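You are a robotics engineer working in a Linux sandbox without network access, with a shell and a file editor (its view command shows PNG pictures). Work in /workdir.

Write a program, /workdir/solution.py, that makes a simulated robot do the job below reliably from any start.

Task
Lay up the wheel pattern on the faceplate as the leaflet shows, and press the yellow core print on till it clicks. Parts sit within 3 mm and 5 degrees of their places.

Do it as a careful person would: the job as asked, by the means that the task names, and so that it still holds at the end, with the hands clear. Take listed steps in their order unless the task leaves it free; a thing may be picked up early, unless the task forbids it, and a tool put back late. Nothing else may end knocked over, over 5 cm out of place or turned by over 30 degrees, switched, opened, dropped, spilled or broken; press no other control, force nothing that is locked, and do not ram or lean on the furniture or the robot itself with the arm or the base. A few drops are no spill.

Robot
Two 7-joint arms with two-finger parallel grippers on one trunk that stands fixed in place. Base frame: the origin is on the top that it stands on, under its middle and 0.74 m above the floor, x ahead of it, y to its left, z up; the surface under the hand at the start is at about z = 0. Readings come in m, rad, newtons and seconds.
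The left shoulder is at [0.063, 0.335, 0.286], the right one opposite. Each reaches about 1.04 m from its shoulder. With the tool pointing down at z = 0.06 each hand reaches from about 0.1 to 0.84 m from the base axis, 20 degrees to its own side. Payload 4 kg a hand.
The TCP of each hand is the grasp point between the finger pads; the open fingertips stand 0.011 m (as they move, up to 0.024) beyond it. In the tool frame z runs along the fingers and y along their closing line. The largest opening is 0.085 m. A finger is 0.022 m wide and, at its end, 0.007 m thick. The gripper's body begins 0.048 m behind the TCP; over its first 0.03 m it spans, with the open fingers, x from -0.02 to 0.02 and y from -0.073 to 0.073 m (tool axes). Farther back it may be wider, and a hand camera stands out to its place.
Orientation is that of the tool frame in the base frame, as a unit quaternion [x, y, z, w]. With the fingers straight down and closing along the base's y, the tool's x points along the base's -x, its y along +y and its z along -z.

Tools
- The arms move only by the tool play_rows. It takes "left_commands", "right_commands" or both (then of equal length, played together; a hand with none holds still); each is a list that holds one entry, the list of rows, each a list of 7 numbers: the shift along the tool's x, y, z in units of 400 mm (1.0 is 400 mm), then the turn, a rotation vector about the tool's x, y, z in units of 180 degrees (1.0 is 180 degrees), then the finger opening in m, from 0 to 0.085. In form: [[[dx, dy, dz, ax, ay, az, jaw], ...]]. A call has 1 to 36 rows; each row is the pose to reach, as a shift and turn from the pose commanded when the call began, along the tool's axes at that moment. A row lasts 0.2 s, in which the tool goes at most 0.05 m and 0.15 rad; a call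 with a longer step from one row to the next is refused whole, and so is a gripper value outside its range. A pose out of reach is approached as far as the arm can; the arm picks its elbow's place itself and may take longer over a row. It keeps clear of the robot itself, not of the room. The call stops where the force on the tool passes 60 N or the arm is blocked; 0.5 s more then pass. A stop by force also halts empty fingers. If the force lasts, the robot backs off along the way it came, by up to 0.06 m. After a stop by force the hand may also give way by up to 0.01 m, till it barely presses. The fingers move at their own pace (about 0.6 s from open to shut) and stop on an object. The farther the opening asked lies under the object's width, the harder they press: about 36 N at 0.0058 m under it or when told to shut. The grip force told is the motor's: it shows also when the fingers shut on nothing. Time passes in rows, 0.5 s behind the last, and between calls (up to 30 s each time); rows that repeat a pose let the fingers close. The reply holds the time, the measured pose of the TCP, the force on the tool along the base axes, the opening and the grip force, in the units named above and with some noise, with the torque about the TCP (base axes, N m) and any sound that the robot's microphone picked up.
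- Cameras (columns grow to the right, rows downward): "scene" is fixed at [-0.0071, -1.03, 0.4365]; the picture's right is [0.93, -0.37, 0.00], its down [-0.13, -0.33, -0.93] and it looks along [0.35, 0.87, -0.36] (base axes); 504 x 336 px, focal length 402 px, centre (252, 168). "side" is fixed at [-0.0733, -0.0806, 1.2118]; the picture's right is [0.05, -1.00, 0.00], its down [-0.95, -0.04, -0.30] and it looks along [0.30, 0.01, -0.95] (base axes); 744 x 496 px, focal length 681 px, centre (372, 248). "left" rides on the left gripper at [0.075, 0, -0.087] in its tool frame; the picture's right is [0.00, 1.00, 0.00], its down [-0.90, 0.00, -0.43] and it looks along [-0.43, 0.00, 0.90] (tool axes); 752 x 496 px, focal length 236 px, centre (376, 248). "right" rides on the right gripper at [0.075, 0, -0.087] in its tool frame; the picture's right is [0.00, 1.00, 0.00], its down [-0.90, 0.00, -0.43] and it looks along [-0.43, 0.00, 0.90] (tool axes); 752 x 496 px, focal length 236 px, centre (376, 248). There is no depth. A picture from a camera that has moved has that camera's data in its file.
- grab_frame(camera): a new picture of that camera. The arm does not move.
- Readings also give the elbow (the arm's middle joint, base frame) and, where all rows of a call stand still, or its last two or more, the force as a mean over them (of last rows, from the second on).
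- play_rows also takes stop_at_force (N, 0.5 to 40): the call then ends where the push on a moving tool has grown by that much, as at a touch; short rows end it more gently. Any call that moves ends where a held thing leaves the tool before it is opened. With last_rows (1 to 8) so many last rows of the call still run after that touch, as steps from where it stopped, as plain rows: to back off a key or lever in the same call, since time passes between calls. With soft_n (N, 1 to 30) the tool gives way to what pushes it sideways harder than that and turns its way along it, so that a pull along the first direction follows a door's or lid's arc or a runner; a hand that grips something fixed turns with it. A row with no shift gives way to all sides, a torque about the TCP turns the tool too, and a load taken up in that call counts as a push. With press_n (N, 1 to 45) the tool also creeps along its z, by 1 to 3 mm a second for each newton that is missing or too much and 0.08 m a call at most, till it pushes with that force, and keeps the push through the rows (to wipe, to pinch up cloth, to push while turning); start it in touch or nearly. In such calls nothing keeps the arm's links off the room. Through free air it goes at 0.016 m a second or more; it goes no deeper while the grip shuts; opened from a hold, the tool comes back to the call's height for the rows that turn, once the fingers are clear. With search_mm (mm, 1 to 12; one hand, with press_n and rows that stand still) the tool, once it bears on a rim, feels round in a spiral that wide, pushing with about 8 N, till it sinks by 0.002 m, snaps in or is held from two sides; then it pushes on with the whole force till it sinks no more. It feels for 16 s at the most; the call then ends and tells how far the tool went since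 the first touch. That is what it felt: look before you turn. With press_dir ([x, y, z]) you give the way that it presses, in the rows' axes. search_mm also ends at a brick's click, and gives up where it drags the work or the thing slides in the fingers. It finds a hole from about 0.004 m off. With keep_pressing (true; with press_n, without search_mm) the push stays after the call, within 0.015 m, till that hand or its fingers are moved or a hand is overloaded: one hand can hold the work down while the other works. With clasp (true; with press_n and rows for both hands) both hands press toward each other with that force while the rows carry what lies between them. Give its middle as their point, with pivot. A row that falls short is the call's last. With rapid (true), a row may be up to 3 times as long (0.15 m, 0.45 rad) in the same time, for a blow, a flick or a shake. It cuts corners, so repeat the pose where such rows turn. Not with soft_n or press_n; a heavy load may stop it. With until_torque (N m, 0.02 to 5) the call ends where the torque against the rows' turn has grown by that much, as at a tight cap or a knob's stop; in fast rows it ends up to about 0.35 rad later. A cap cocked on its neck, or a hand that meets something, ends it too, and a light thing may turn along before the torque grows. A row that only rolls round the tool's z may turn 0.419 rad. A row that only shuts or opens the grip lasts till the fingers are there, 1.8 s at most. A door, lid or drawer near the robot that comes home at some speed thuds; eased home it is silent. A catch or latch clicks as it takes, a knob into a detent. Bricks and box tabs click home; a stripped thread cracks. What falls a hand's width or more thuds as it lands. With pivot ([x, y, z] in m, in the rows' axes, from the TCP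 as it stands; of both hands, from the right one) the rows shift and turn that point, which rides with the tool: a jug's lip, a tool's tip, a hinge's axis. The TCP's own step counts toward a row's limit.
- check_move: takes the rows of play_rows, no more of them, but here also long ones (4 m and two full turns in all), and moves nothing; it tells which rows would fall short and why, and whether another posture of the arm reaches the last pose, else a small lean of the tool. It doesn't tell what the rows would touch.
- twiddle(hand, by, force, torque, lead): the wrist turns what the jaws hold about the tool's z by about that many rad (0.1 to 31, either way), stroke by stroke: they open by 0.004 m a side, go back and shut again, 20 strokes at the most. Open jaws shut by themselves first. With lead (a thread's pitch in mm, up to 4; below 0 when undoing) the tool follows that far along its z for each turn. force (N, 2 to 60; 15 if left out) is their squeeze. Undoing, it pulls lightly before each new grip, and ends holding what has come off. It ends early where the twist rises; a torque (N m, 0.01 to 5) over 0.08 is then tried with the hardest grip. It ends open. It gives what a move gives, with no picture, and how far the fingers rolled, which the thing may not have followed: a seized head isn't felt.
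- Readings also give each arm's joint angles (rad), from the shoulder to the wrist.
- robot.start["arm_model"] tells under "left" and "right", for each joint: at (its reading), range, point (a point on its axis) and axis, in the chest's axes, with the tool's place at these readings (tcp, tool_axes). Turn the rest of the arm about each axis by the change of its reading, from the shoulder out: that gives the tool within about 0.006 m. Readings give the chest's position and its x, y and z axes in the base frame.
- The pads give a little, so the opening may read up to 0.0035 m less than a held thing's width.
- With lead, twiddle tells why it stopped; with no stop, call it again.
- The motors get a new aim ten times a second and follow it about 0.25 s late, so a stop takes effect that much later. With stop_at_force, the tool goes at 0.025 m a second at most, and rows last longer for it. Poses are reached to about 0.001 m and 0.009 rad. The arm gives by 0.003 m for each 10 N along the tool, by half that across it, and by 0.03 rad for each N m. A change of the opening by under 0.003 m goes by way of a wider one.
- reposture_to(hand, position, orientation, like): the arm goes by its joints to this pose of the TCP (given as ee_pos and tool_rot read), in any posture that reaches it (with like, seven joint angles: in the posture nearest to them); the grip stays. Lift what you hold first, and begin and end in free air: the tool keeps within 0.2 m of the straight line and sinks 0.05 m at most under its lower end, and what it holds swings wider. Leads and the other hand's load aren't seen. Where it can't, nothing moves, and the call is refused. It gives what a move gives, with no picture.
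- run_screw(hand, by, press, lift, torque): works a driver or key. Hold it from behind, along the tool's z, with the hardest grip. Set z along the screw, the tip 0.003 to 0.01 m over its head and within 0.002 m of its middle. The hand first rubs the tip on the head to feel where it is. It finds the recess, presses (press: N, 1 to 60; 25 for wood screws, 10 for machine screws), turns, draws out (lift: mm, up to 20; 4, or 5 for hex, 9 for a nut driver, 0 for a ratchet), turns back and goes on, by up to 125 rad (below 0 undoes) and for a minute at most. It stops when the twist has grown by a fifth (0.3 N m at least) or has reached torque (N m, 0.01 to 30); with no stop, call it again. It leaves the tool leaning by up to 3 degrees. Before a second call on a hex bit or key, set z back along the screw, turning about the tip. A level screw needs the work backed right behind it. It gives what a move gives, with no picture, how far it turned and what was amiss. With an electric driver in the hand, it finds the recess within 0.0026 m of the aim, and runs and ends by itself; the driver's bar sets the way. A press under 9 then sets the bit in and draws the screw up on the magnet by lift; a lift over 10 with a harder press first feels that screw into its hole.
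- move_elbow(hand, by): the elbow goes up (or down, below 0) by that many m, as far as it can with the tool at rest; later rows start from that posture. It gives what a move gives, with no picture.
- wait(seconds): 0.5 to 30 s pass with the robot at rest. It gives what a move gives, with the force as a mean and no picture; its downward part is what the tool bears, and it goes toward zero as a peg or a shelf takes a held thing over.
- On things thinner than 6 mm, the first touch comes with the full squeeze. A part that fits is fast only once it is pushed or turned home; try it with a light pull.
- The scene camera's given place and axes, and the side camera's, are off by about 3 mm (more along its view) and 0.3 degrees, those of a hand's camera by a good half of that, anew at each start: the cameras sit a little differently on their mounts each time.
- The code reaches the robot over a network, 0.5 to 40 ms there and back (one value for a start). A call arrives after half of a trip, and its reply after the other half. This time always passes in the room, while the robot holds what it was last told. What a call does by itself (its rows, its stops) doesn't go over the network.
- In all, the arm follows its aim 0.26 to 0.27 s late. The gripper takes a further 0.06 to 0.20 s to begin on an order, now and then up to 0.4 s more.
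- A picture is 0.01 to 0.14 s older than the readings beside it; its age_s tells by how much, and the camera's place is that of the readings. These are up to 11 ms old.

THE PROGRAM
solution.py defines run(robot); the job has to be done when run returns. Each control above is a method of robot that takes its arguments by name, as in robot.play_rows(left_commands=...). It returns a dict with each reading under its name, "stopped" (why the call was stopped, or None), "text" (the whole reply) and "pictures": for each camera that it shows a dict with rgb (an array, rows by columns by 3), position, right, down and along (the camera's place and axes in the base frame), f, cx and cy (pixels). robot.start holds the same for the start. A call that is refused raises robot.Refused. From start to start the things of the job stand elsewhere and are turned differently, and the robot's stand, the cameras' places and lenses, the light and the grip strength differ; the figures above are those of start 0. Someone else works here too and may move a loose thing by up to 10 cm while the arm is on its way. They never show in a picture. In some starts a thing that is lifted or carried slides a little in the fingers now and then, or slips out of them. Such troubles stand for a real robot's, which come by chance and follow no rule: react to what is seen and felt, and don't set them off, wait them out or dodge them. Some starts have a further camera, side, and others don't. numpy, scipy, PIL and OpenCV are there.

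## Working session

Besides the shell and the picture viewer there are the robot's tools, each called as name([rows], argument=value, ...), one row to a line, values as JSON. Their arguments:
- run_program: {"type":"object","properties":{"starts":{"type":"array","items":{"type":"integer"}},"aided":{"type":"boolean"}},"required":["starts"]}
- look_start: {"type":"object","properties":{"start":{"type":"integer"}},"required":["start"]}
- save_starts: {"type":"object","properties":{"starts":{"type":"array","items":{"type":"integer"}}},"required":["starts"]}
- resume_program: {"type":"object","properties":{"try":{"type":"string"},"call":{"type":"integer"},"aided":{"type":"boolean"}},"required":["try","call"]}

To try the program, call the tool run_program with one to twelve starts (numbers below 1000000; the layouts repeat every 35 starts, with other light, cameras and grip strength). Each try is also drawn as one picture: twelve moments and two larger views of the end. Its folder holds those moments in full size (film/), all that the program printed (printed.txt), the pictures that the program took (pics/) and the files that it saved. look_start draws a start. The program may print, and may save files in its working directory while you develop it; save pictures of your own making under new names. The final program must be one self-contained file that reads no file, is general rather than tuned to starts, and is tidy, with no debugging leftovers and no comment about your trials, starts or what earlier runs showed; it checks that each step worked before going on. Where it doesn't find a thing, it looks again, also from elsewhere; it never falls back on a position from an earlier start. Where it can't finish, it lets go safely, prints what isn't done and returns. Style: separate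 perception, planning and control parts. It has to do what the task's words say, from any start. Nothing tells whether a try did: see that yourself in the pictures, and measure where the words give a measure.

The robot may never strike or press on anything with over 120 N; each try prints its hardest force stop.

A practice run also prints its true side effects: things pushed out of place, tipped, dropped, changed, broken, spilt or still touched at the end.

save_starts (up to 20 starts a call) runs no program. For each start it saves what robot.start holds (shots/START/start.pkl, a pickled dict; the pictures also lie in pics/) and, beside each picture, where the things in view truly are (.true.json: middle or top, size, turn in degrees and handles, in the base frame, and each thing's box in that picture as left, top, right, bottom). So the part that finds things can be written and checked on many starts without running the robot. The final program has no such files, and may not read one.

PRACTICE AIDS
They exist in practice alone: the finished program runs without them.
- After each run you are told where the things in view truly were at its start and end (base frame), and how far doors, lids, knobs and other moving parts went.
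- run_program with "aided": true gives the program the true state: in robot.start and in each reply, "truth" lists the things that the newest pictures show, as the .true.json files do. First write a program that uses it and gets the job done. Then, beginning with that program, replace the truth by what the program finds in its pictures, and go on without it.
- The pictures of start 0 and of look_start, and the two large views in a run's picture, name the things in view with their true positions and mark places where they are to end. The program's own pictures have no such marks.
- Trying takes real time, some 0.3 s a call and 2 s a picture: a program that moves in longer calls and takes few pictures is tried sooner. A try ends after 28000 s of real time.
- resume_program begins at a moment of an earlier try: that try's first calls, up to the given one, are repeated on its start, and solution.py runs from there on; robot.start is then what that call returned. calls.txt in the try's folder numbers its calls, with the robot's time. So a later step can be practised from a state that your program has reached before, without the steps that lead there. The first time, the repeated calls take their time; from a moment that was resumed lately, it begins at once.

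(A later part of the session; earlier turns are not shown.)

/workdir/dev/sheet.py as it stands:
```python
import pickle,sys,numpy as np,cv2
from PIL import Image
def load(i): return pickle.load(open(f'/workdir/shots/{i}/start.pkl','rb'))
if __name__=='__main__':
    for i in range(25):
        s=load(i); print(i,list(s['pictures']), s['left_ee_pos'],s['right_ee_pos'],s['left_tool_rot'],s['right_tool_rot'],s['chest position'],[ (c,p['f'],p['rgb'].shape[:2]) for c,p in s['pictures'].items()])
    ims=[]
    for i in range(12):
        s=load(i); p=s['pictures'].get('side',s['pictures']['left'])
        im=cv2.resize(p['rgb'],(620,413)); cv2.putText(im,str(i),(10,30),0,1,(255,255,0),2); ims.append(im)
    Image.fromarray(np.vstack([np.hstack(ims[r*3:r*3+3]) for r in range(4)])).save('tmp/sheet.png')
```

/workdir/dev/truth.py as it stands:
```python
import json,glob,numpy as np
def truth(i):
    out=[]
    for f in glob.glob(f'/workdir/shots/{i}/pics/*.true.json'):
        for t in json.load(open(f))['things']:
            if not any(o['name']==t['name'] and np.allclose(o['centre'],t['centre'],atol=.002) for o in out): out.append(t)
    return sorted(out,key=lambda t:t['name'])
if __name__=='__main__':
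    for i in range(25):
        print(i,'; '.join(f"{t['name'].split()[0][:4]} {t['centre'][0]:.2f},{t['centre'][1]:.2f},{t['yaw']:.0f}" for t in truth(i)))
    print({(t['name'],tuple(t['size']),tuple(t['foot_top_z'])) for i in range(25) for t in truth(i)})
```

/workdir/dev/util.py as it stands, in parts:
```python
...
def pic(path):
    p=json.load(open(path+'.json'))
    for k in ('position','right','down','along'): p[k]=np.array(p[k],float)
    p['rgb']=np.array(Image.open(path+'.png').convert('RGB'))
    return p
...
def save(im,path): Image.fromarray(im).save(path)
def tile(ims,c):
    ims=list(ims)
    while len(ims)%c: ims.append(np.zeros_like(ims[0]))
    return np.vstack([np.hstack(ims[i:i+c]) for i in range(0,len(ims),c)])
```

View /workdir/tmp/a.png

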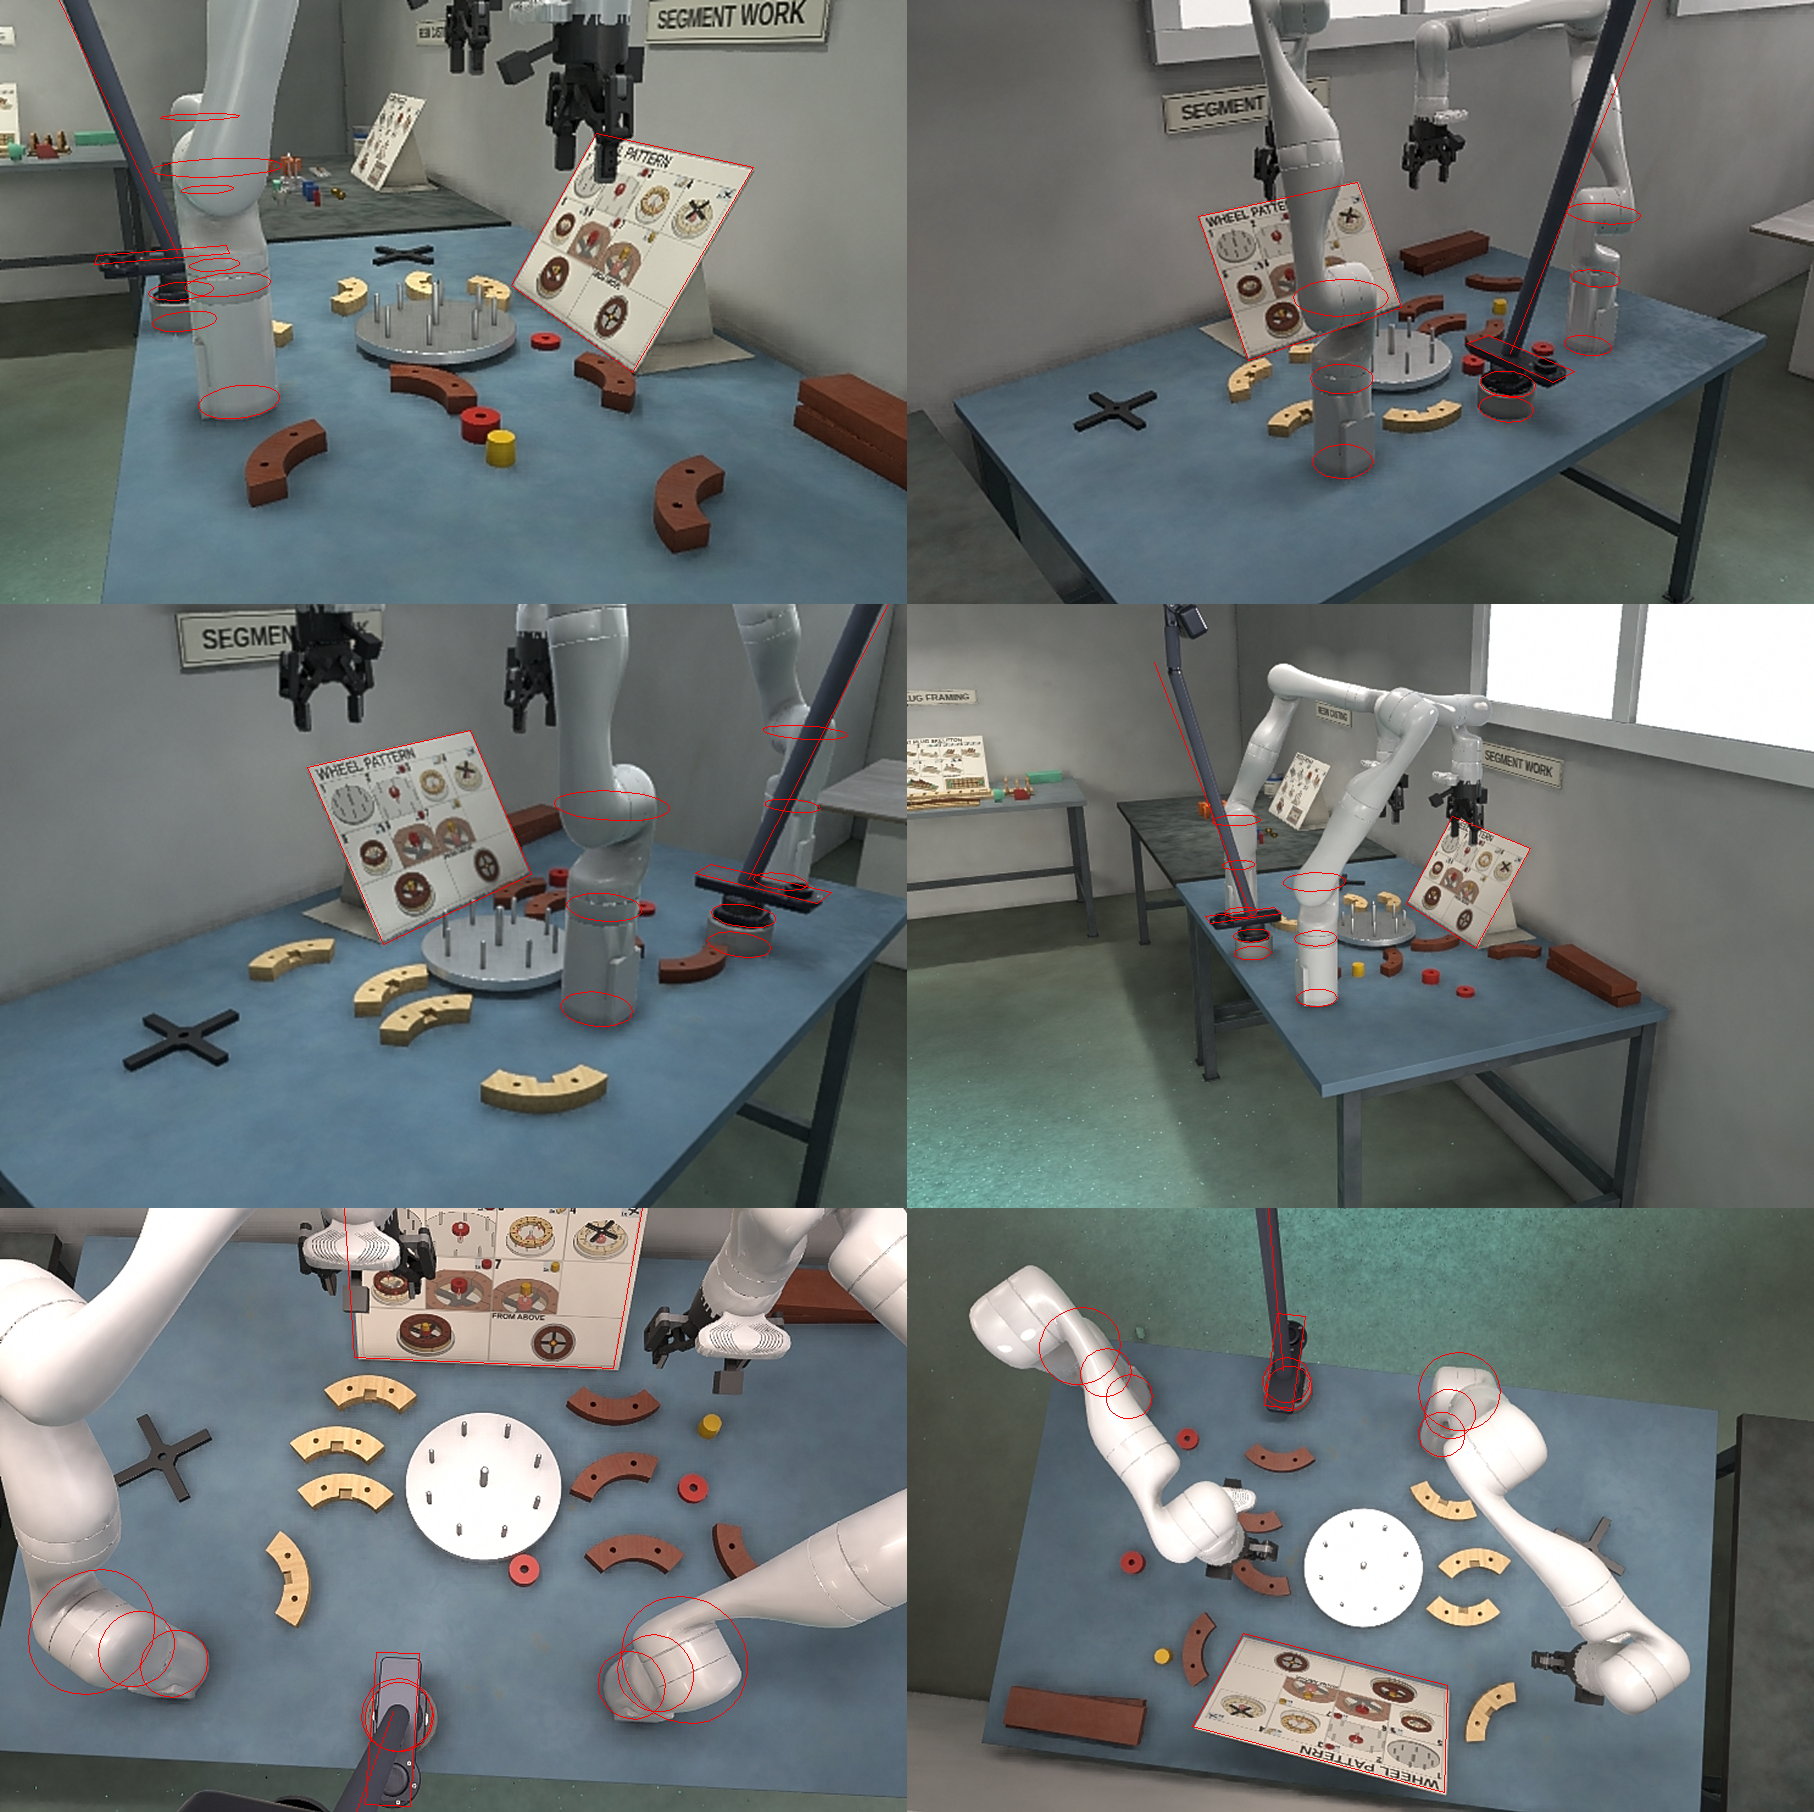

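```bash
cd /workdir; mkdir -p dev/src; cat > dev/src/1_base.py <<'E'
"""Lay up the wheel pattern on the faceplate and press the core print on.

The order is the leaflet's: low hub, four notched pine segments, spoke cross in their notches,
four mahogany segments with their joints over the spokes, tall hub, core print.

The file has five parts: dimensions, perception, planning, control and the job itself.
Lengths are in metres and angles in radians. A pose is a 4 x 4 matrix in the base frame.
"""
import itertools
from dataclasses import dataclass, field

import cv2
import numpy as np
from scipy.ndimage import gaussian_filter1d, map_coordinates
from scipy.spatial.transform import Rotation

# ======================================================================================
# Frames and dimensions
# ======================================================================================

PI = np.pi
UP = np.array([0.0, 0.0, 1.0])


def turn(vector):
    """Rotation matrix of a rotation vector."""
    return cv2.Rodrigues(np.asarray(vector, float))[0]


def turn_vector(rotation):
    return Rotation.from_matrix(rotation).as_rotvec()


def frame(position=(0, 0, 0), rotation=np.eye(3)):
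    pose = np.eye(4)
    pose[:3, :3], pose[:3, 3] = rotation, position
    return pose


def level_frame(x, y, z, yaw=0.0):
    return frame((x, y, z), turn((0, 0, yaw)))


def inverse(pose):
    return frame(-pose[:3, :3].T @ pose[:3, 3], pose[:3, :3].T)


def place(pose, points):
    """Points given in the pose's own frame, in its parent frame."""
    return np.asarray(points) @ pose[:3, :3].T + pose[:3, 3]


def nudged(pose, step):
    """The pose shifted by step[:3] and turned about its origin by step[3:], in the parent's axes."""
    return frame(pose[:3, 3] + step[:3], turn(step[3:]) @ pose[:3, :3])


def difference(pose, reference):
    """The step that nudges the reference onto the pose."""
    return np.r_[pose[:3, 3] - reference[:3, 3], turn_vector(pose[:3, :3] @ reference[:3, :3].T)]


def raised(pose, height):
    return frame(pose[:3, 3] + height * UP, pose[:3, :3])


def wrap(angle):
    return (angle + PI) % (2 * PI) - PI


def yaw_of(pose):
    return np.arctan2(pose[1, 0], pose[0, 0])


def tilt_of(pose):
    return np.arccos(np.clip(pose[2, 2], -1, 1))


def norm(vectors):
    return np.linalg.norm(vectors, axis=-1)


def arc(radius, angles, centre=(0.0, 0.0)):
    return np.stack([np.cos(angles), np.sin(angles)], -1) * radius + centre


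def at_height(points, z):
    return np.concatenate([points, np.broadcast_to(z, points.shape[:-1])[..., None]], -1)


def circle(radius, centre=(0.0, 0.0), count=96):
    return arc(radius, np.linspace(0, 2 * PI, count, endpoint=False), centre)


def along_outline(outline, spacing, corner_gap=0.0):
    """Evenly spaced points on an anticlockwise outline, with their outward normals."""
    closed = np.vstack([outline, outline[:1]])
    run = np.r_[0, np.cumsum(norm(np.diff(closed, axis=0)))]
    count = max(int(run[-1] / spacing), 14)
    stations = (np.arange(count) + 0.5) * run[-1] / count

    def at(distance):
        return np.column_stack([np.interp(distance % run[-1], run, axis) for axis in closed.T])

    gap = max(corner_gap, 1e-4)
    points, behind, ahead = at(stations), at(stations - gap), at(stations + gap)
    tangents = (ahead - behind) / norm(ahead - behind)[:, None]
    smooth = norm(ahead - behind) > 1.97 * gap if corner_gap else np.full(count, True)
    return points[smooth], np.column_stack([tangents[:, 1], -tangents[:, 0]])[smooth]


def prism_distance(sideways, upward):
    """Signed distance to a prism, from the signed distances to its wall and to its caps."""
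    return np.hypot(np.maximum(sideways, 0), np.maximum(upward, 0)) + np.minimum(np.maximum(sideways, upward), 0)


class Shape:
    """An upright part. Its frame lies in its underside; a round part may narrow toward its top."""

    CELL, EXTENT = 0.0005, 0.13

    def __init__(self, outline, height, holes=(), top_outline=None, radii=None):
        self.outline, self.height, self.holes, self.radii = outline, height, holes, radii
        self.reach = norm(outline).max()
        self.middle = np.r_[(outline.min(0) + outline.max(0)) / 2, height / 2]
        size = int(2 * self.EXTENT / self.CELL) + 1
        filled = np.zeros((size, size), np.uint8)
        cv2.fillPoly(filled, [np.int32(16 * (outline[:, ::-1] + self.EXTENT) / self.CELL)], 1, shift=4)
        self._wall_distance = self.CELL * (cv2.distanceTransform(1 - filled, cv2.DIST_L2, 5)
                                           - cv2.distanceTransform(filled, cv2.DIST_L2, 5))
        top_outline = outline if top_outline is None else top_outline
        self.rims = self._rims(top_outline)
        self.corners = np.vstack([at_height(along_outline(outline, 0.007)[0], 0.0),
                                  at_height(along_outline(top_outline, 0.007)[0], height)])
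        inner, normals = along_outline(top_outline, 0.006, 0.004)
        inner = inner - 0.004 * normals
        self.face = np.array([p for p in inner if all(norm(p - c) > r + 0.003 for c, r in holes)])

    def _rims(self, top_outline):
        """Points on the edges of both faces: place, wall normal, face normal (+-1), is a hole's."""
        rims = []
        for outline, z, face in ((top_outline, self.height, 1.0), (self.outline, 0.0, -1.0)):
            points, normals = along_outline(outline, 0.002 if self.radii else 0.003, 0.0015)
            rims.append((at_height(points, z), at_height(normals, 0.0), face, False))
            for centre, radius in self.holes:
                normals = circle(1.0, count=20)
                rims.append((at_height(centre + radius * normals, z), at_height(-normals, 0.0), face, True))
        return [np.concatenate([np.broadcast_to(rim[k], rim[0].shape if k < 2 else len(rim[0])) for rim in rims])
                for k in range(4)]

    def wall_distance(self, points):
        """Signed distance to the outline, for points in the part's frame."""
        near = np.clip(points[..., :2], -self.EXTENT, self.EXTENT)
        cells = np.rint((near + self.EXTENT) / self.CELL).astype(int)
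        return self._wall_distance[cells[..., 0], cells[..., 1]] + norm(points[..., :2] - near)

    def distance(self, points):
        sideways = self.wall_distance(points)
        if self.radii:
            sideways = sideways + (self.radii[0] - self.radii[1]) * np.clip(points[..., 2] / self.height, 0, 1)
        return prism_distance(sideways, np.abs(points[..., 2] - self.height / 2) - self.height / 2)


PLATE_RADIUS, PLATE_TOP = 0.1175, 0.031
PIN_CIRCLE, PIN_RADIUS, PIN_TOP = 0.086, 0.004, PLATE_TOP + 0.044
POST_RADIUS, POST_TOP = 0.006, PLATE_TOP + 0.062            # the centre pin
PINS = [(p, PIN_RADIUS, PIN_TOP) for p in arc(PIN_CIRCLE, PI / 8 + PI / 4 * np.arange(8))]
PINS.append((np.zeros(2), POST_RADIUS, POST_TOP))
RING_INNER, RING_OUTER, COURSE = 0.068, 0.104, 0.024
RING_CENTRE = np.array([-PIN_CIRCLE, 0.0])                  # in a segment's frame
LEAFLET_WIDTH, LEAFLET_HEIGHT, LEAFLET_RUN, LEAFLET_DEPTH = 0.42, 0.265, 0.155, 0.2
PLANKS_HEIGHT = 0.055


def segment_shape(notched):
    """A quarter ring whose frame is at the middle of its centre line, x pointing outward."""
    outer_end, inner_end = PI / 4 - 0.0007 / RING_OUTER, PI / 4 - 0.0007 / RING_INNER
    outer = arc(RING_OUTER, np.linspace(-outer_end, outer_end, 60), RING_CENTRE)
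    inner = arc(RING_INNER, np.linspace(inner_end, -inner_end, 60), RING_CENTRE)
    top = None
    if notched:
        half = 0.0097
        mouth = np.sqrt(RING_INNER ** 2 - half ** 2)
        notch = np.array([(mouth, half), (0.0803, half), (0.0803, -half), (mouth, -half)]) + RING_CENTRE
        top = np.vstack([outer, inner[inner[:, 1] > half], notch, inner[inner[:, 1] < -half]])
    holes = [(centre, 0.0046) for centre in arc(PIN_CIRCLE, np.array([-PI / 8, PI / 8]), RING_CENTRE)]
    return Shape(np.vstack([outer, inner]), COURSE, holes, top)


def cross_shape():
    arm = np.array([(0.0198, -0.0085), (0.079, -0.0085), (0.079, 0.0085), (0.0198, 0.0085)])
    outline = np.vstack([arm @ turn((0, 0, k * PI / 2))[:2, :2].T for k in range(4)])
    return Shape(outline, 0.012, [(np.zeros(2), 0.0066)])


def round_shape(foot_radius, top_radius, height, bore=None):
    holes = [(np.zeros(2), bore)] if bore else []
    return Shape(circle(foot_radius), height, holes, circle(top_radius), (foot_radius, top_radius))


BENCH, GREY, PINE, MAHOGANY, RED, YELLOW, OTHER, UNSEEN = range(8)      # colour classes


@dataclass(eq=False)
class Kind:
    name: str
    shape: Shape
    colour: int
    count: int
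    level: float            # height of its underside over the faceplate, when laid
    symmetry: float         # the turn that leaves it the same; 0 for a round part
    seat_angles: tuple = (0.0,)


LOW_HUB = Kind("low hub", round_shape(0.022, 0.022, 0.012, 0.0065), RED, 1, 0.0, 0.0)
PINE_SEGMENT = Kind("pine segment", segment_shape(True), PINE, 4, 0.0, 2 * PI, (0, PI / 2, PI, -PI / 2))
CROSS = Kind("spoke cross", cross_shape(), GREY, 1, 0.012, PI / 2)
MAHOGANY_SEGMENT = Kind("mahogany segment", segment_shape(False), MAHOGANY, 4, COURSE, 2 * PI,
                        (PI / 4, 3 * PI / 4, -3 * PI / 4, -PI / 4))
TALL_HUB = Kind("tall hub", round_shape(0.022, 0.022, 0.024, 0.0065), RED, 1, COURSE, 0.0)
CORE_PRINT = Kind("core print", round_shape(0.0155, 0.014, 0.028), YELLOW, 1, 2 * COURSE, 0.0)
LEAFLET_ORDER = (LOW_HUB, PINE_SEGMENT, CROSS, MAHOGANY_SEGMENT, TALL_HUB, CORE_PRINT)
SEGMENTS = (PINE_SEGMENT, MAHOGANY_SEGMENT)


@dataclass(eq=False)
class Part:
    kind: Kind
    pose: np.ndarray
    doubt: float = 0.0      # how much of the bench one pixel covered when it was seen

    @property
    def middle(self):
        return place(self.pose, self.kind.shape.middle)

    def distance(self, points):
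        return self.kind.shape.distance(place(inverse(self.pose), points))


FULL_OPENING = 0.085
FINGERS_DOWN = np.diag([1.0, -1.0, -1.0])                   # the tool's x along the base's x
CAMERA_MOUNT = frame((0.075, 0.0, -0.0872), turn((0, -np.radians(25.5), 0)) @ turn((0, 0, PI / 2)))


def fingertip_reach(opening):
    """How far the fingertips stand beyond the TCP."""
    return np.interp(opening, (0, 0.02, 0.036, 0.05, 0.065, 0.085), (0.0242, 0.0242, 0.023, 0.0211, 0.0177, 0.011))


def tool_pose(position, yaw, lean=(0.0, 0.0)):
    """Fingers down, the camera's side toward yaw, then leaned about the tool's own x and y."""
    return frame(position, turn((0, 0, yaw)) @ FINGERS_DOWN @ turn((lean[0], lean[1], 0)))


def yaw_and_lean(pose):
    """The inverse of tool_pose."""
    rotation = pose[:3, :3] @ FINGERS_DOWN
    yaw = np.arctan2(rotation[1, 0] - rotation[0, 1], rotation[0, 0] + rotation[1, 1])
    return yaw, turn_vector(FINGERS_DOWN @ turn((0, 0, -yaw)) @ pose[:3, :3])[:2]


@dataclass
class Scene:
    """What is known about the bench."""
    shoulders: dict
    plate: np.ndarray = None
    leaflet: np.ndarray = None                      # at the middle of its lower edge, x pointing behind it
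    wall: float = None                              # x of the bench's far edge
    planks: list = field(default_factory=list)      # (pose, half length, half width)
    loose: list = field(default_factory=list)
    laid: list = field(default_factory=list)

    def plate_distance(self, points):
        local = place(inverse(self.plate), points)
        nearest = prism_distance(norm(local[..., :2]) - PLATE_RADIUS, points[..., 2] - PLATE_TOP)
        for centre, radius, top in PINS:
            nearest = np.minimum(nearest, prism_distance(norm(local[..., :2] - centre) - radius, points[..., 2] - top))
        return nearest

    def leaflet_distance(self, points):
        x, y, z = np.moveaxis(place(inverse(self.leaflet), points), -1, 0)
        before_card = (z * LEAFLET_RUN - x * LEAFLET_HEIGHT) / np.hypot(LEAFLET_RUN, LEAFLET_HEIGHT)
        profile = np.maximum.reduce([before_card, z - LEAFLET_HEIGHT, x - LEAFLET_DEPTH]) - 0.004
        return prism_distance(profile, np.abs(y) - LEAFLET_WIDTH / 2 - 0.004)

    def robot_distance(self, points):
        """Distance to the camera mast with its foot and to the arms' columns."""
        x, y, z = np.moveaxis(points, -1, 0)
        nearest = np.minimum.reduce([
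            prism_distance(np.hypot(x, y) - 0.05, z - 0.1),
            prism_distance(np.maximum(np.abs(x + 0.02) - 0.095, np.abs(y) - 0.028), z - 0.112),
            np.hypot(x + 0.27 * np.maximum(z - 0.1, 0), y) - 0.025])
        for shoulder in self.shoulders.values():
            radius = np.interp(z, (0.17, 0.24), (0.05, 0.072))
            nearest = np.minimum(nearest, prism_distance(norm(points[..., :2] - shoulder[:2]) - radius, z - 0.36))
        return nearest

    def distance(self, points, ignore=()):
        """Distance from each point to the nearest thing on or behind the bench."""
        nearest = np.minimum.reduce([self.wall - points[..., 0], self.robot_distance(points),
                                     self.leaflet_distance(points)])
        low = points[..., 2] < POST_TOP + 0.06
        points = points[low]
        if len(points):
            gaps = [self.plate_distance(points)]
            for pose, length, width in self.planks:
                x, y, z = place(inverse(pose), points).T
                gaps.append(prism_distance(np.maximum(np.abs(x) - length, np.abs(y) - width), z - PLANKS_HEIGHT))
            first, last = points.min(0) - 0.12, points.max(0) + 0.12
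            gaps += [part.distance(points) for part in self.loose + self.laid
                     if part not in ignore and np.all((first < part.middle) & (part.middle < last))]
            nearest[low] = np.minimum(nearest[low], np.min(gaps, 0))
        return nearest


E
cat > dev/src/2_perception.py <<'E'
# ======================================================================================
# Perception
# ======================================================================================

WORK_AREA = np.array([(-0.12, -1.0), (0.9, 1.0)])           # the part of the bench plane that is searched


class Eye:
    """A hand camera: its mount, its colour cast, and where its own arm finds the faceplate."""

    def __init__(self):
        self.mount = CAMERA_MOUNT
        self.bench_tint = None
        self.plate = None


class View:
    """A picture from a hand camera, with the tool's pose and the colour class of each pixel."""

    def __init__(self, picture, eye, opening):
        self.eye, self.focal = eye, picture["f"]
        self.centre = np.array([picture["cx"], picture["cy"]]) - 0.5
        self.rgb = np.asarray(picture["rgb"], np.float32)
        left, _, right = np.linalg.svd(np.column_stack([picture[axis] for axis in ("right", "down", "along")]))
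        self.tool = frame(picture["position"], left @ right) @ inverse(CAMERA_MOUNT)
        self.gripper = self._gripper_mask(opening)
        logs = np.log(cv2.GaussianBlur(self.rgb, (0, 0), 0.8) + 4)
        self.brightness = logs.mean(2)
        tint = logs[..., :2] - logs[..., 1:]
        if eye.bench_tint is None:
            eye.bench_tint = self._bench_tint(tint)
        self.classes = self._classify(tint - eye.bench_tint)

    @property
    def camera(self):
        return self.tool @ self.eye.mount

    @property
    def position(self):
        return self.camera[:3, 3]

    def project(self, points):
        local = place(inverse(self.camera), points)
        return self.centre + self.focal * local[..., :2] / np.maximum(local[..., 2:], 1e-3)

    def pixel_size(self, point):
        return norm(point - self.position) / self.focal

    def sample(self, image, pixels, outside):
        """The image's values at the nearest pixels."""
        u, v = np.moveaxis(np.rint(np.clip(pixels, -1, 9999)).astype(int), -1, 0)
        inside = (u >= 0) & (u < image.shape[1]) & (v >= 0) & (v < image.shape[0])
        return np.where(inside, image[np.where(inside, v, 0), np.where(inside, u, 0)], outside)

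    def classes_at(self, points):
        return self.sample(self.classes, self.project(points), UNSEEN)

    def silhouette(self, hulls):
        """Mask of the pixels that the convex hulls of these point sets cover."""
        mask = np.zeros(self.rgb.shape[:2], np.uint8)
        for points in hulls:
            if (place(inverse(self.camera), points)[:, 2] > 0.005).all():
                pixels = np.clip(self.project(points), -20000, 20000)
                cv2.fillConvexPoly(mask, cv2.convexHull(np.int32(pixels)), 1)
        return mask

    def _gripper_mask(self, opening):
        half, tip = opening / 2, fingertip_reach(opening)
        finger = [(0.011, half, tip), (0.011, half + 0.007, tip), (0.011, half, tip - 0.04),
                  (0.011, half + 0.016, tip - 0.025)]
        links = [(0.019, half + 0.002, tip - 0.04), (0.015, half + 0.03, tip - 0.036), (0.019, 0.008, -0.09),
                 (0.015, 0.05 + 0.22 * half, -0.045), (0.019, 0.068, -0.1)]
        hulls = [[(sx * x, side * y, z) for x, y, z in corners for sx in (-1, 1)]
                 for corners in (finger, links) for side in (-1, 1)]
        hulls.append([(x, y, z) for x, z in ((-0.02, -0.048), (0.02, -0.048), (0.03, -0.09)) for y in (-0.03, 0.03)])
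        margin = 19 if self.eye.mount is CAMERA_MOUNT else 7
        return cv2.dilate(self.silhouette([place(self.tool, hull) for hull in hulls]), np.ones((margin, margin)))

    def _bench_tint(self, tint):
        """The commonest tint in front of the robot is the bench top's."""
        spots = at_height(np.mgrid[0.1:0.6:0.005, -0.5:0.5:0.005].reshape(2, -1).T, 0.0)
        pixels = self.project(spots)
        pixels = pixels[self.sample(self.gripper, pixels, 1) == 0]
        tints = np.column_stack([self.sample(tint[..., k], pixels, 0) for k in (0, 1)])
        bluest = np.median(tints[tints.sum(1) < np.percentile(tints.sum(1), 40)], 0)
        return np.median(tints[norm(tints - bluest) < 0.07], 0)

    def _classify(self, tint):
        red, yellow = tint[..., 0] - 0.19, tint[..., 1] - 0.11            # as against a neutral grey
        hue, strength = np.degrees(np.arctan2(yellow, red)), np.hypot(red, yellow)
        warm = (strength > 0.14) & (hue > -25) & (hue < 110)
        classes = np.select(
            [self.gripper > 0, warm & (hue < 13), warm & (hue < 42), warm & (yellow > 0.52) & (hue > 66), warm,
             norm(tint) < 0.105, strength <= 0.14],
            [UNSEEN, RED, MAHOGANY, YELLOW, PINE, BENCH, GREY], OTHER)
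        return classes.astype(np.uint8)


class PlanMap:
    """A grid over the bench; rows run along x and columns along y."""

    def __init__(self, corners, cell):
        self.origin, self.cell = np.asarray(corners[0]), cell
        self.size = np.maximum(np.int32((corners[1] - self.origin) / cell), 1)

    def points(self, z):
        return at_height(self.spot(np.moveaxis(np.indices(self.size), 0, -1)), z)

    def spot(self, index):
        return self.origin + np.asarray(index) * self.cell

    def best_match(self, seen, hit, stencils, yaws, judge):
        """Slide and turn stencils over the map.

        Each stencil is a function that picks points given in the sought thing's frame. For every
        place, judge gets each stencil's share of hits among its seen cells and its share of seen cells.
        Returns the best score, with its x, y and yaw.
        """
        reach, stencils = stencils
        count = int(reach / self.cell)
        offsets = at_height(np.moveaxis(np.mgrid[-count:count + 1, -count:count + 1], 0, -1) * self.cell, 0.0)
        seen, hit = np.float32(seen), np.float32(hit & seen)
        best = (-np.inf, 0.0, 0.0, 0.0)
        for yaw in yaws:
            local = offsets @ turn((0, 0, yaw))
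            shares = []
            for stencil in stencils:
                kernel = np.float32(stencil(local))
                kernel /= kernel.sum()
                hits, views = (cv2.filter2D(m, -1, kernel, borderType=cv2.BORDER_CONSTANT) for m in (hit, seen))
                shares.append((hits / np.maximum(views, 0.02), views))
            score = judge(*shares)
            index = np.unravel_index(score.argmax(), score.shape)
            best = max(best, (float(score[index]), *self.spot(index), yaw))
        return best


# ---- fitting models to the edges in a picture

@dataclass
class Edges:
    """Model edge points matched to a picture: one linear equation for each."""
    points: np.ndarray
    gradients: np.ndarray       # pixels across the edge for each metre that the point moves
    misses: np.ndarray          # pixels from the model's edge to the picture's
    expected: int               # how many edge points should have been visible

    def jacobian(self, pivot):
        return np.hstack([self.gradients, np.cross(self.points - pivot, self.gradients)])

    def weights(self, scale):
        return 1 / (1 + (self.misses / scale) ** 2)

    @property
    def support(self):
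        """The share of the visible model edges that the picture confirms."""
        return np.sum(np.abs(self.misses) < 1.0) / max(self.expected, 12)


def match_edges(view, points, tangents, reach):
    """Seek the strongest colour step within reach pixels across each projected model edge."""
    pixels = view.project(points)
    across = (view.project(points + 1e-4 * tangents) - pixels)[:, ::-1] * (1, -1)
    across /= np.maximum(norm(across), 1e-9)[:, None]
    ends = pixels[:, None] + across[:, None] * np.array([-2.5, 0, 2.5])[:, None]
    free = (view.sample(view.gripper, ends, 1) == 0).all(1)
    points, pixels, across = points[free], pixels[free], across[free]
    offsets = np.arange(-reach - 1.5, reach + 1.6, 0.5)
    u, v = np.moveaxis(pixels[:, None] + across[:, None] * offsets[:, None], -1, 0)
    profiles = np.stack([map_coordinates(view.rgb[..., k], (v, u), order=1, mode="nearest") for k in range(3)], -1)
    steps = 2 * norm(gaussian_filter1d(profiles, 1.3, axis=1, order=1, mode="nearest"))
    before, here, after = steps[:, 2:-4], steps[:, 3:-3], steps[:, 4:-2]
    offsets = offsets[3:-3]
    peaks = (here >= before) & (here > after) & (here > 3.5)
    merit = peaks * np.sqrt(here) * np.exp(-(offsets / (reach + 1.0)) ** 2)
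    found = merit.max(1, initial=0) > 0
    pick = (np.flatnonzero(found), merit.argmax(1)[found])
    misses = offsets[pick[1]] + 0.25 * (before - after)[pick] / (before - 2 * here + after)[pick]
    points, across = points[found], across[found]
    gradients = np.column_stack([((view.project(points + 1e-4 * axis) - pixels[found]) * across).sum(1)
                                 for axis in np.eye(3)]) / 1e-4
    return Edges(points, gradients, misses, len(pixels))


def hidden(points, viewpoint, distance, depth=0.09):
    """Which points a solid, given by its distance function, hides from the viewpoint."""
    sight = (viewpoint - points) / norm(viewpoint - points)[:, None]
    steps = np.arange(0.002, depth, 0.003)[:, None, None]
    return (distance(points + steps * sight) < -0.0008).any(0)


def flanks(viewpoint, centre, radii, heights):
    """Points and tangents on the two lines where an upright round thing meets the background."""
    offset = viewpoint[:2] - centre
    slope = (radii[-1] - radii[0]) / (heights[-1] - heights[0])
    cosine = (radii[0] + slope * (viewpoint[2] - heights[0])) / max(norm(offset), 1e-9)
    if abs(cosine) > 0.7:
        return np.empty((0, 3)), np.empty((0, 3))
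    sides = arc(1.0, np.arctan2(offset[1], offset[0]) + np.arccos(cosine) * np.array([-1, 1]))
    points = at_height(centre + sides[:, None] * np.asarray(radii)[:, None], np.asarray(heights))
    return points.reshape(-1, 3), np.repeat(at_height(sides * slope, 1.0), len(heights), 0)


def part_edges(view, part, blockers=()):
    """The edges of a part that this view should show, as points and tangents in the base frame."""
    shape = part.kind.shape
    viewpoint = place(inverse(part.pose), view.position)
    points, normals, faces, of_hole = shape.rims
    face_seen = faces * (viewpoint[2] - points[:, 2]) > 0
    facing = ((viewpoint - points) * normals).sum(1)
    wall_pixels = view.focal * shape.height * facing / norm(viewpoint - points) ** 2
    distinct = np.where(face_seen, (wall_pixels < 0.4) | (wall_pixels > 3), wall_pixels > 3)
    keep = np.where(of_hole, face_seen, distinct)
    points, tangents = points[keep], np.cross(normals[keep], UP)
    if shape.radii:
        shares = np.linspace(0.2, 0.8, int(shape.height / 0.004))
        extra = flanks(viewpoint, np.zeros(2), np.interp(shares, (0, 1), shape.radii), shares * shape.height)
        points, tangents = np.vstack([points, extra[0]]), np.vstack([tangents, extra[1]])
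        keep = np.full(len(points), True)
    else:
        keep = ~hidden(points, viewpoint, shape.distance, 0.06)
    points, tangents = place(part.pose, points), tangents @ part.pose[:3, :3].T
    for distance in blockers:
        keep &= ~hidden(points, view.position, distance)
    return points[keep], tangents[keep]


ON_BENCH = np.array([0.02, 0.02, 1e-5, 1e-5, 1e-5, 0.3])    # how freely a fit may shift and turn a part


def fit_part(view, part, freedom=ON_BENCH, blockers=(), reaches=(5, 4, 3, 2, 2), axes=np.eye(3)):
    """Move a part's model onto its edges. Returns the fitted part and how well the picture supports it.

    freedom holds the expected errors of the given pose, as shifts along and turns about the axes.
    """
    stiffness = np.kron(np.eye(2), axes) / freedom @ np.kron(np.eye(2), axes).T
    stiffness = stiffness.T @ stiffness
    fitted = Part(part.kind, part.pose, view.pixel_size(part.middle))
    for reach in reaches:
        edges = match_edges(view, *part_edges(view, fitted, blockers), reach)
        jacobian, step = edges.jacobian(fitted.pose[:3, 3]), np.zeros(6)
        for _ in range(4):
            weighted = jacobian.T / (1 + ((edges.misses - jacobian @ step) / (reach / 4)) ** 2)
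            step = np.linalg.solve(weighted @ jacobian + stiffness,
                                   weighted @ edges.misses - stiffness @ difference(fitted.pose, part.pose))
        fitted.pose = nudged(fitted.pose, step)
    return fitted, match_edges(view, *part_edges(view, fitted, blockers), 2).support


def colour_share(view, part, blockers=()):
    """The share of the part's visible face that has its colour, and the share of the face that is visible."""
    shape = part.kind.shape
    from_above = place(inverse(part.pose), view.position)[2] > shape.height / 2
    points = place(part.pose, at_height(shape.face, shape.height * from_above))
    classes = view.classes_at(points)
    seen = classes != UNSEEN
    for distance in blockers:
        seen &= ~hidden(points, view.position, distance)
    return has_colour(classes[seen], part.kind.colour).sum() / max(seen.sum(), 1), seen.mean()


def has_colour(classes, colour):
    """Gloss and shade make a colour pass for its neighbour."""
    alike = {RED: MAHOGANY, MAHOGANY: RED, YELLOW: PINE, PINE: YELLOW}.get(colour, colour)
    return (classes == colour) | (classes == alike)


# ---- the faceplate, the leaflet and what else stands on the bench

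def find_fixtures(views, scene):
    """Enter the faceplate, the leaflet, the planks and the bench's far edge. False if one is not seen."""
    grid = PlanMap(WORK_AREA, 0.004)
    floor = np.array([view.classes_at(grid.points(0.0)) for view in views])
    seen, bench = (floor != UNSEEN).any(0), (floor == BENCH).any(0)
    bench_rows = np.flatnonzero(bench.sum(1) > 0.25 / grid.cell)
    if not len(bench_rows):
        return False
    scene.wall = grid.spot((bench_rows.max(), 0))[0]
    grey = ~bench & (np.sum(floor == GREY, 0) > np.sum(np.isin(floor, (PINE, MAHOGANY, RED, YELLOW)), 0))

    def strip(x_range, y_range):
        return lambda p: ((x_range[0] < p[..., 0]) & (p[..., 0] < x_range[1])
                          & (y_range[0] < np.abs(p[..., 1])) & (np.abs(p[..., 1]) < y_range[1]))

    half = LEAFLET_WIDTH / 2
    score, x, y, yaw = grid.best_match(
        seen, grey, (0.26, [strip((0, 0.02), (-1, half)), strip((-0.02, 0), (-1, half)),
                            strip((0, 0.02), (half - 0.02, half)), strip((0, 0.02), (half, half + 0.02))]),
        np.radians(np.arange(-25, 26, 1.5)),
        lambda card, front, ends, beyond: (card[0] - front[0]) * (1 + ends[0] - beyond[0]) / 2 * (card[1] > 0.7))
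    if score < 0.5:
        return False
    scene.leaflet = level_frame(x, y, 0.0, yaw)

    top = np.array([view.classes_at(grid.points(PLATE_TOP)) for view in views])
    score, x, y, _ = grid.best_match(
        (top != UNSEEN).any(0), np.sum(top == GREY, 0) > 0.7 * np.sum(top != UNSEEN, 0),
        (0.14, [lambda p: norm(p) < PLATE_RADIUS, lambda p: np.abs(norm(p) - PLATE_RADIUS - 0.01) < 0.01]), [0.0],
        lambda disc, around: (disc[0] - around[0]) * (disc[1] > 0.7))
    if score < 0.6:
        return False
    scene.plate = level_frame(x, y, PLATE_TOP)

    wood = np.uint8(~bench & np.isin(floor, (MAHOGANY, RED)).any(0) & (scene.leaflet_distance(grid.points(0.0)) > 0))
    wood = cv2.morphologyEx(wood, cv2.MORPH_OPEN, cv2.getStructuringElement(cv2.MORPH_ELLIPSE, (15, 15)))
    scene.planks = []
    for contour in cv2.findContours(wood, cv2.RETR_EXTERNAL, cv2.CHAIN_APPROX_NONE)[0]:
        centre, sides, angle = cv2.minAreaRect(np.ascontiguousarray(contour[:, 0, ::-1]))
        if max(sides) * grid.cell > 0.17:
            scene.planks.append((level_frame(*grid.spot(centre), 0.0, np.radians(angle)),
                                 *(np.array(sides) * grid.cell / 2 + 0.004)))
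    return True


def plate_edges(view, plate, with_pins=True):
    viewpoint = place(inverse(plate), view.position)
    rim = circle(1.0, count=120)
    edges = [(at_height(rim * PLATE_RADIUS, 0.0), np.cross(at_height(rim, 0.0), UP))]
    for centre, radius, top in PINS if with_pins else ():
        heights = np.linspace(0.004, top - PLATE_TOP - 0.008, 9)
        edges.append(flanks(viewpoint, centre, np.full(9, radius - 0.0002), heights))
    points, tangents = (np.vstack(column) for column in zip(*edges))
    return place(plate, points), tangents @ plate[:3, :3].T


def calibrate(eye, views, plate):
    """Fit the faceplate's pose and the camera's mount to views from several sides. Returns the support."""
    free = [0, 1, 5]
    stiffness = np.diag(1 / np.array([0.05, 0.05, 0.5] + [0.002] * 3 + [0.003] * 3) ** 2) * 4

    def refine(plate, reach, with_pins):
        normal = stiffness.copy()
        pull = -stiffness @ np.r_[np.zeros(3), difference(eye.mount, CAMERA_MOUNT)]
        for view in views:
            edges = match_edges(view, *plate_edges(view, plate, with_pins), reach)
            by_mount = -edges.jacobian(view.position) @ np.kron(np.eye(2), view.tool[:3, :3])
            jacobian = np.hstack([edges.jacobian(plate[:3, 3])[:, free], by_mount])
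            weighted = jacobian.T * edges.weights(reach / 4)
            normal, pull = normal + weighted @ jacobian, pull + weighted @ edges.misses
        step = np.linalg.solve(normal, pull)
        eye.mount = nudged(eye.mount, step[3:])
        return nudged(plate, np.array([step[0], step[1], 0, 0, 0, step[2]]))

    def support(plate):
        return np.mean([match_edges(view, *plate_edges(view, plate), 2).support for view in views])

    for reach in (12, 9, 6, 4, 3):
        plate = refine(plate, reach, False)
    plate = max((level_frame(*plate[:3, 3], yaw) for yaw in np.radians(np.arange(-22, 23, 1.0))), key=support)
    for reach in (4, 3, 3, 2, 2, 2):
        plate = refine(plate, reach, True)
    eye.plate = plate
    return support(plate)


# ---- loose parts

def open_bench(view, scene):
    """The view's colour classes, with the faceplate, the leaflet and the robot marked as unseen."""
    hulls = [at_height(circle(0.052, shoulder[:2], 16), np.array([0.0, 0.2] * 8))
             for shoulder in scene.shoulders.values()]
    hulls.append(at_height(circle(0.05, count=16), np.array([0.0, 0.1] * 8)))
    hulls.append(np.array(list(itertools.product((-0.115, 0.075), (-0.028, 0.028), (0.08, 0.112)))))
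    hulls.append(place(scene.plate, at_height(circle(PLATE_RADIUS + 0.002), np.array([0.0, -0.016] * 48))))
    hulls += [place(scene.plate, at_height(circle(radius + 0.002, centre, 8), np.array([0.0, top - PLATE_TOP] * 4)))
              for centre, radius, top in PINS]
    hulls += [place(part.pose, part.kind.shape.corners) for part in scene.laid]
    half = LEAFLET_WIDTH / 2 + 0.005
    levels = np.linspace(0, LEAFLET_HEIGHT, 6)
    hulls += [place(scene.leaflet, [(z * LEAFLET_RUN / LEAFLET_HEIGHT - 0.005, y, z) for y in (-half, half) for z in zs])
              for zs in zip(levels, levels[1:])]
    return np.where(view.silhouette(hulls) > 0, UNSEEN, view.classes).astype(np.uint8)


def blockers_near(scene, part):
    """Distance functions of the things that may hide some of this part."""
    near = [other.distance for other in scene.loose + scene.laid
            if other is not part and 0.02 < norm(other.middle - part.middle) < 0.2]
    return near + [scene.plate_distance] * bool(norm(part.middle - scene.plate[:3, 3]) < 0.3)


def confirmed(view, part, support, blockers=()):
    """Whether a fitted part is really there."""
    share, seen = colour_share(view, part, blockers)
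    return support > 0.55 and share > 0.8 and seen > 0.45


def footprint_matches(view, classes, kind, area):
    """Poses at which a part of this kind, lying flat, explains the colours in an area of the bench."""
    shape = kind.shape
    grid = PlanMap(area, 0.001 if shape.radii else 0.002)
    top, foot = (view.sample(classes, view.project(grid.points(z)), UNSEEN) for z in (shape.height, 0.0))
    seen = top != UNSEEN
    hit = has_colour(top, kind.colour) & (has_colour(foot, kind.colour) | (foot == UNSEEN))
    stencils = (shape.reach + 0.008, [lambda p: shape.wall_distance(p) < 0,
                                      lambda p: np.abs(shape.wall_distance(p) - 0.004) < 0.004])
    yaws = np.arange(0, kind.symmetry, PI / 30) if kind.symmetry else [0.0]
    while hit.sum() * grid.cell ** 2 > 0.35 * cv2.contourArea(np.float32(shape.outline)):
        score, x, y, yaw = grid.best_match(seen, hit, stencils, yaws,
                                           lambda inside, around: (inside[0] - around[0]) * np.minimum(inside[1] / 0.7, 1))
        if score < 0.5:
            return
        pose = level_frame(x, y, 0.0, yaw)
        yield pose
        hit &= Part(kind, pose).distance(grid.points(shape.height / 2)) > 0.004


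def colour_patches(view, classes, scene, colour):
    """Bounding areas, on the bench plane, of the patches of a colour that could hold a part."""
    grid = PlanMap(WORK_AREA, 0.003)
    points = grid.points(0.012)
    near = (norm(points - view.position)[..., None] < 1.9 * view.position[2])[..., 0] & (points[..., 0] < scene.wall)
    mask = np.uint8(has_colour(view.sample(classes, view.project(points), UNSEEN), colour) & near)
    mask = cv2.morphologyEx(mask, cv2.MORPH_OPEN, np.ones((3, 3)))
    for y, x, width, length, cells in cv2.connectedComponentsWithStats(mask)[2][1:]:
        if 0.0003 < cells * grid.cell ** 2 < 0.06:
            yield np.array([grid.spot((x, y)) - 0.035, grid.spot((x + length, y + width)) + 0.035])


def find_flat_parts(view, scene, kinds=LEAFLET_ORDER):
    """The parts of these kinds that lie flat on the bench in this view."""
    classes = open_bench(view, scene)
    found = []
    for kind in kinds:
        for area in colour_patches(view, classes, scene, kind.colour):
            if np.max(area[1] - area[0]) < 0.07 + kind.shape.reach:
                continue
            for pose in footprint_matches(view, classes, kind, area):
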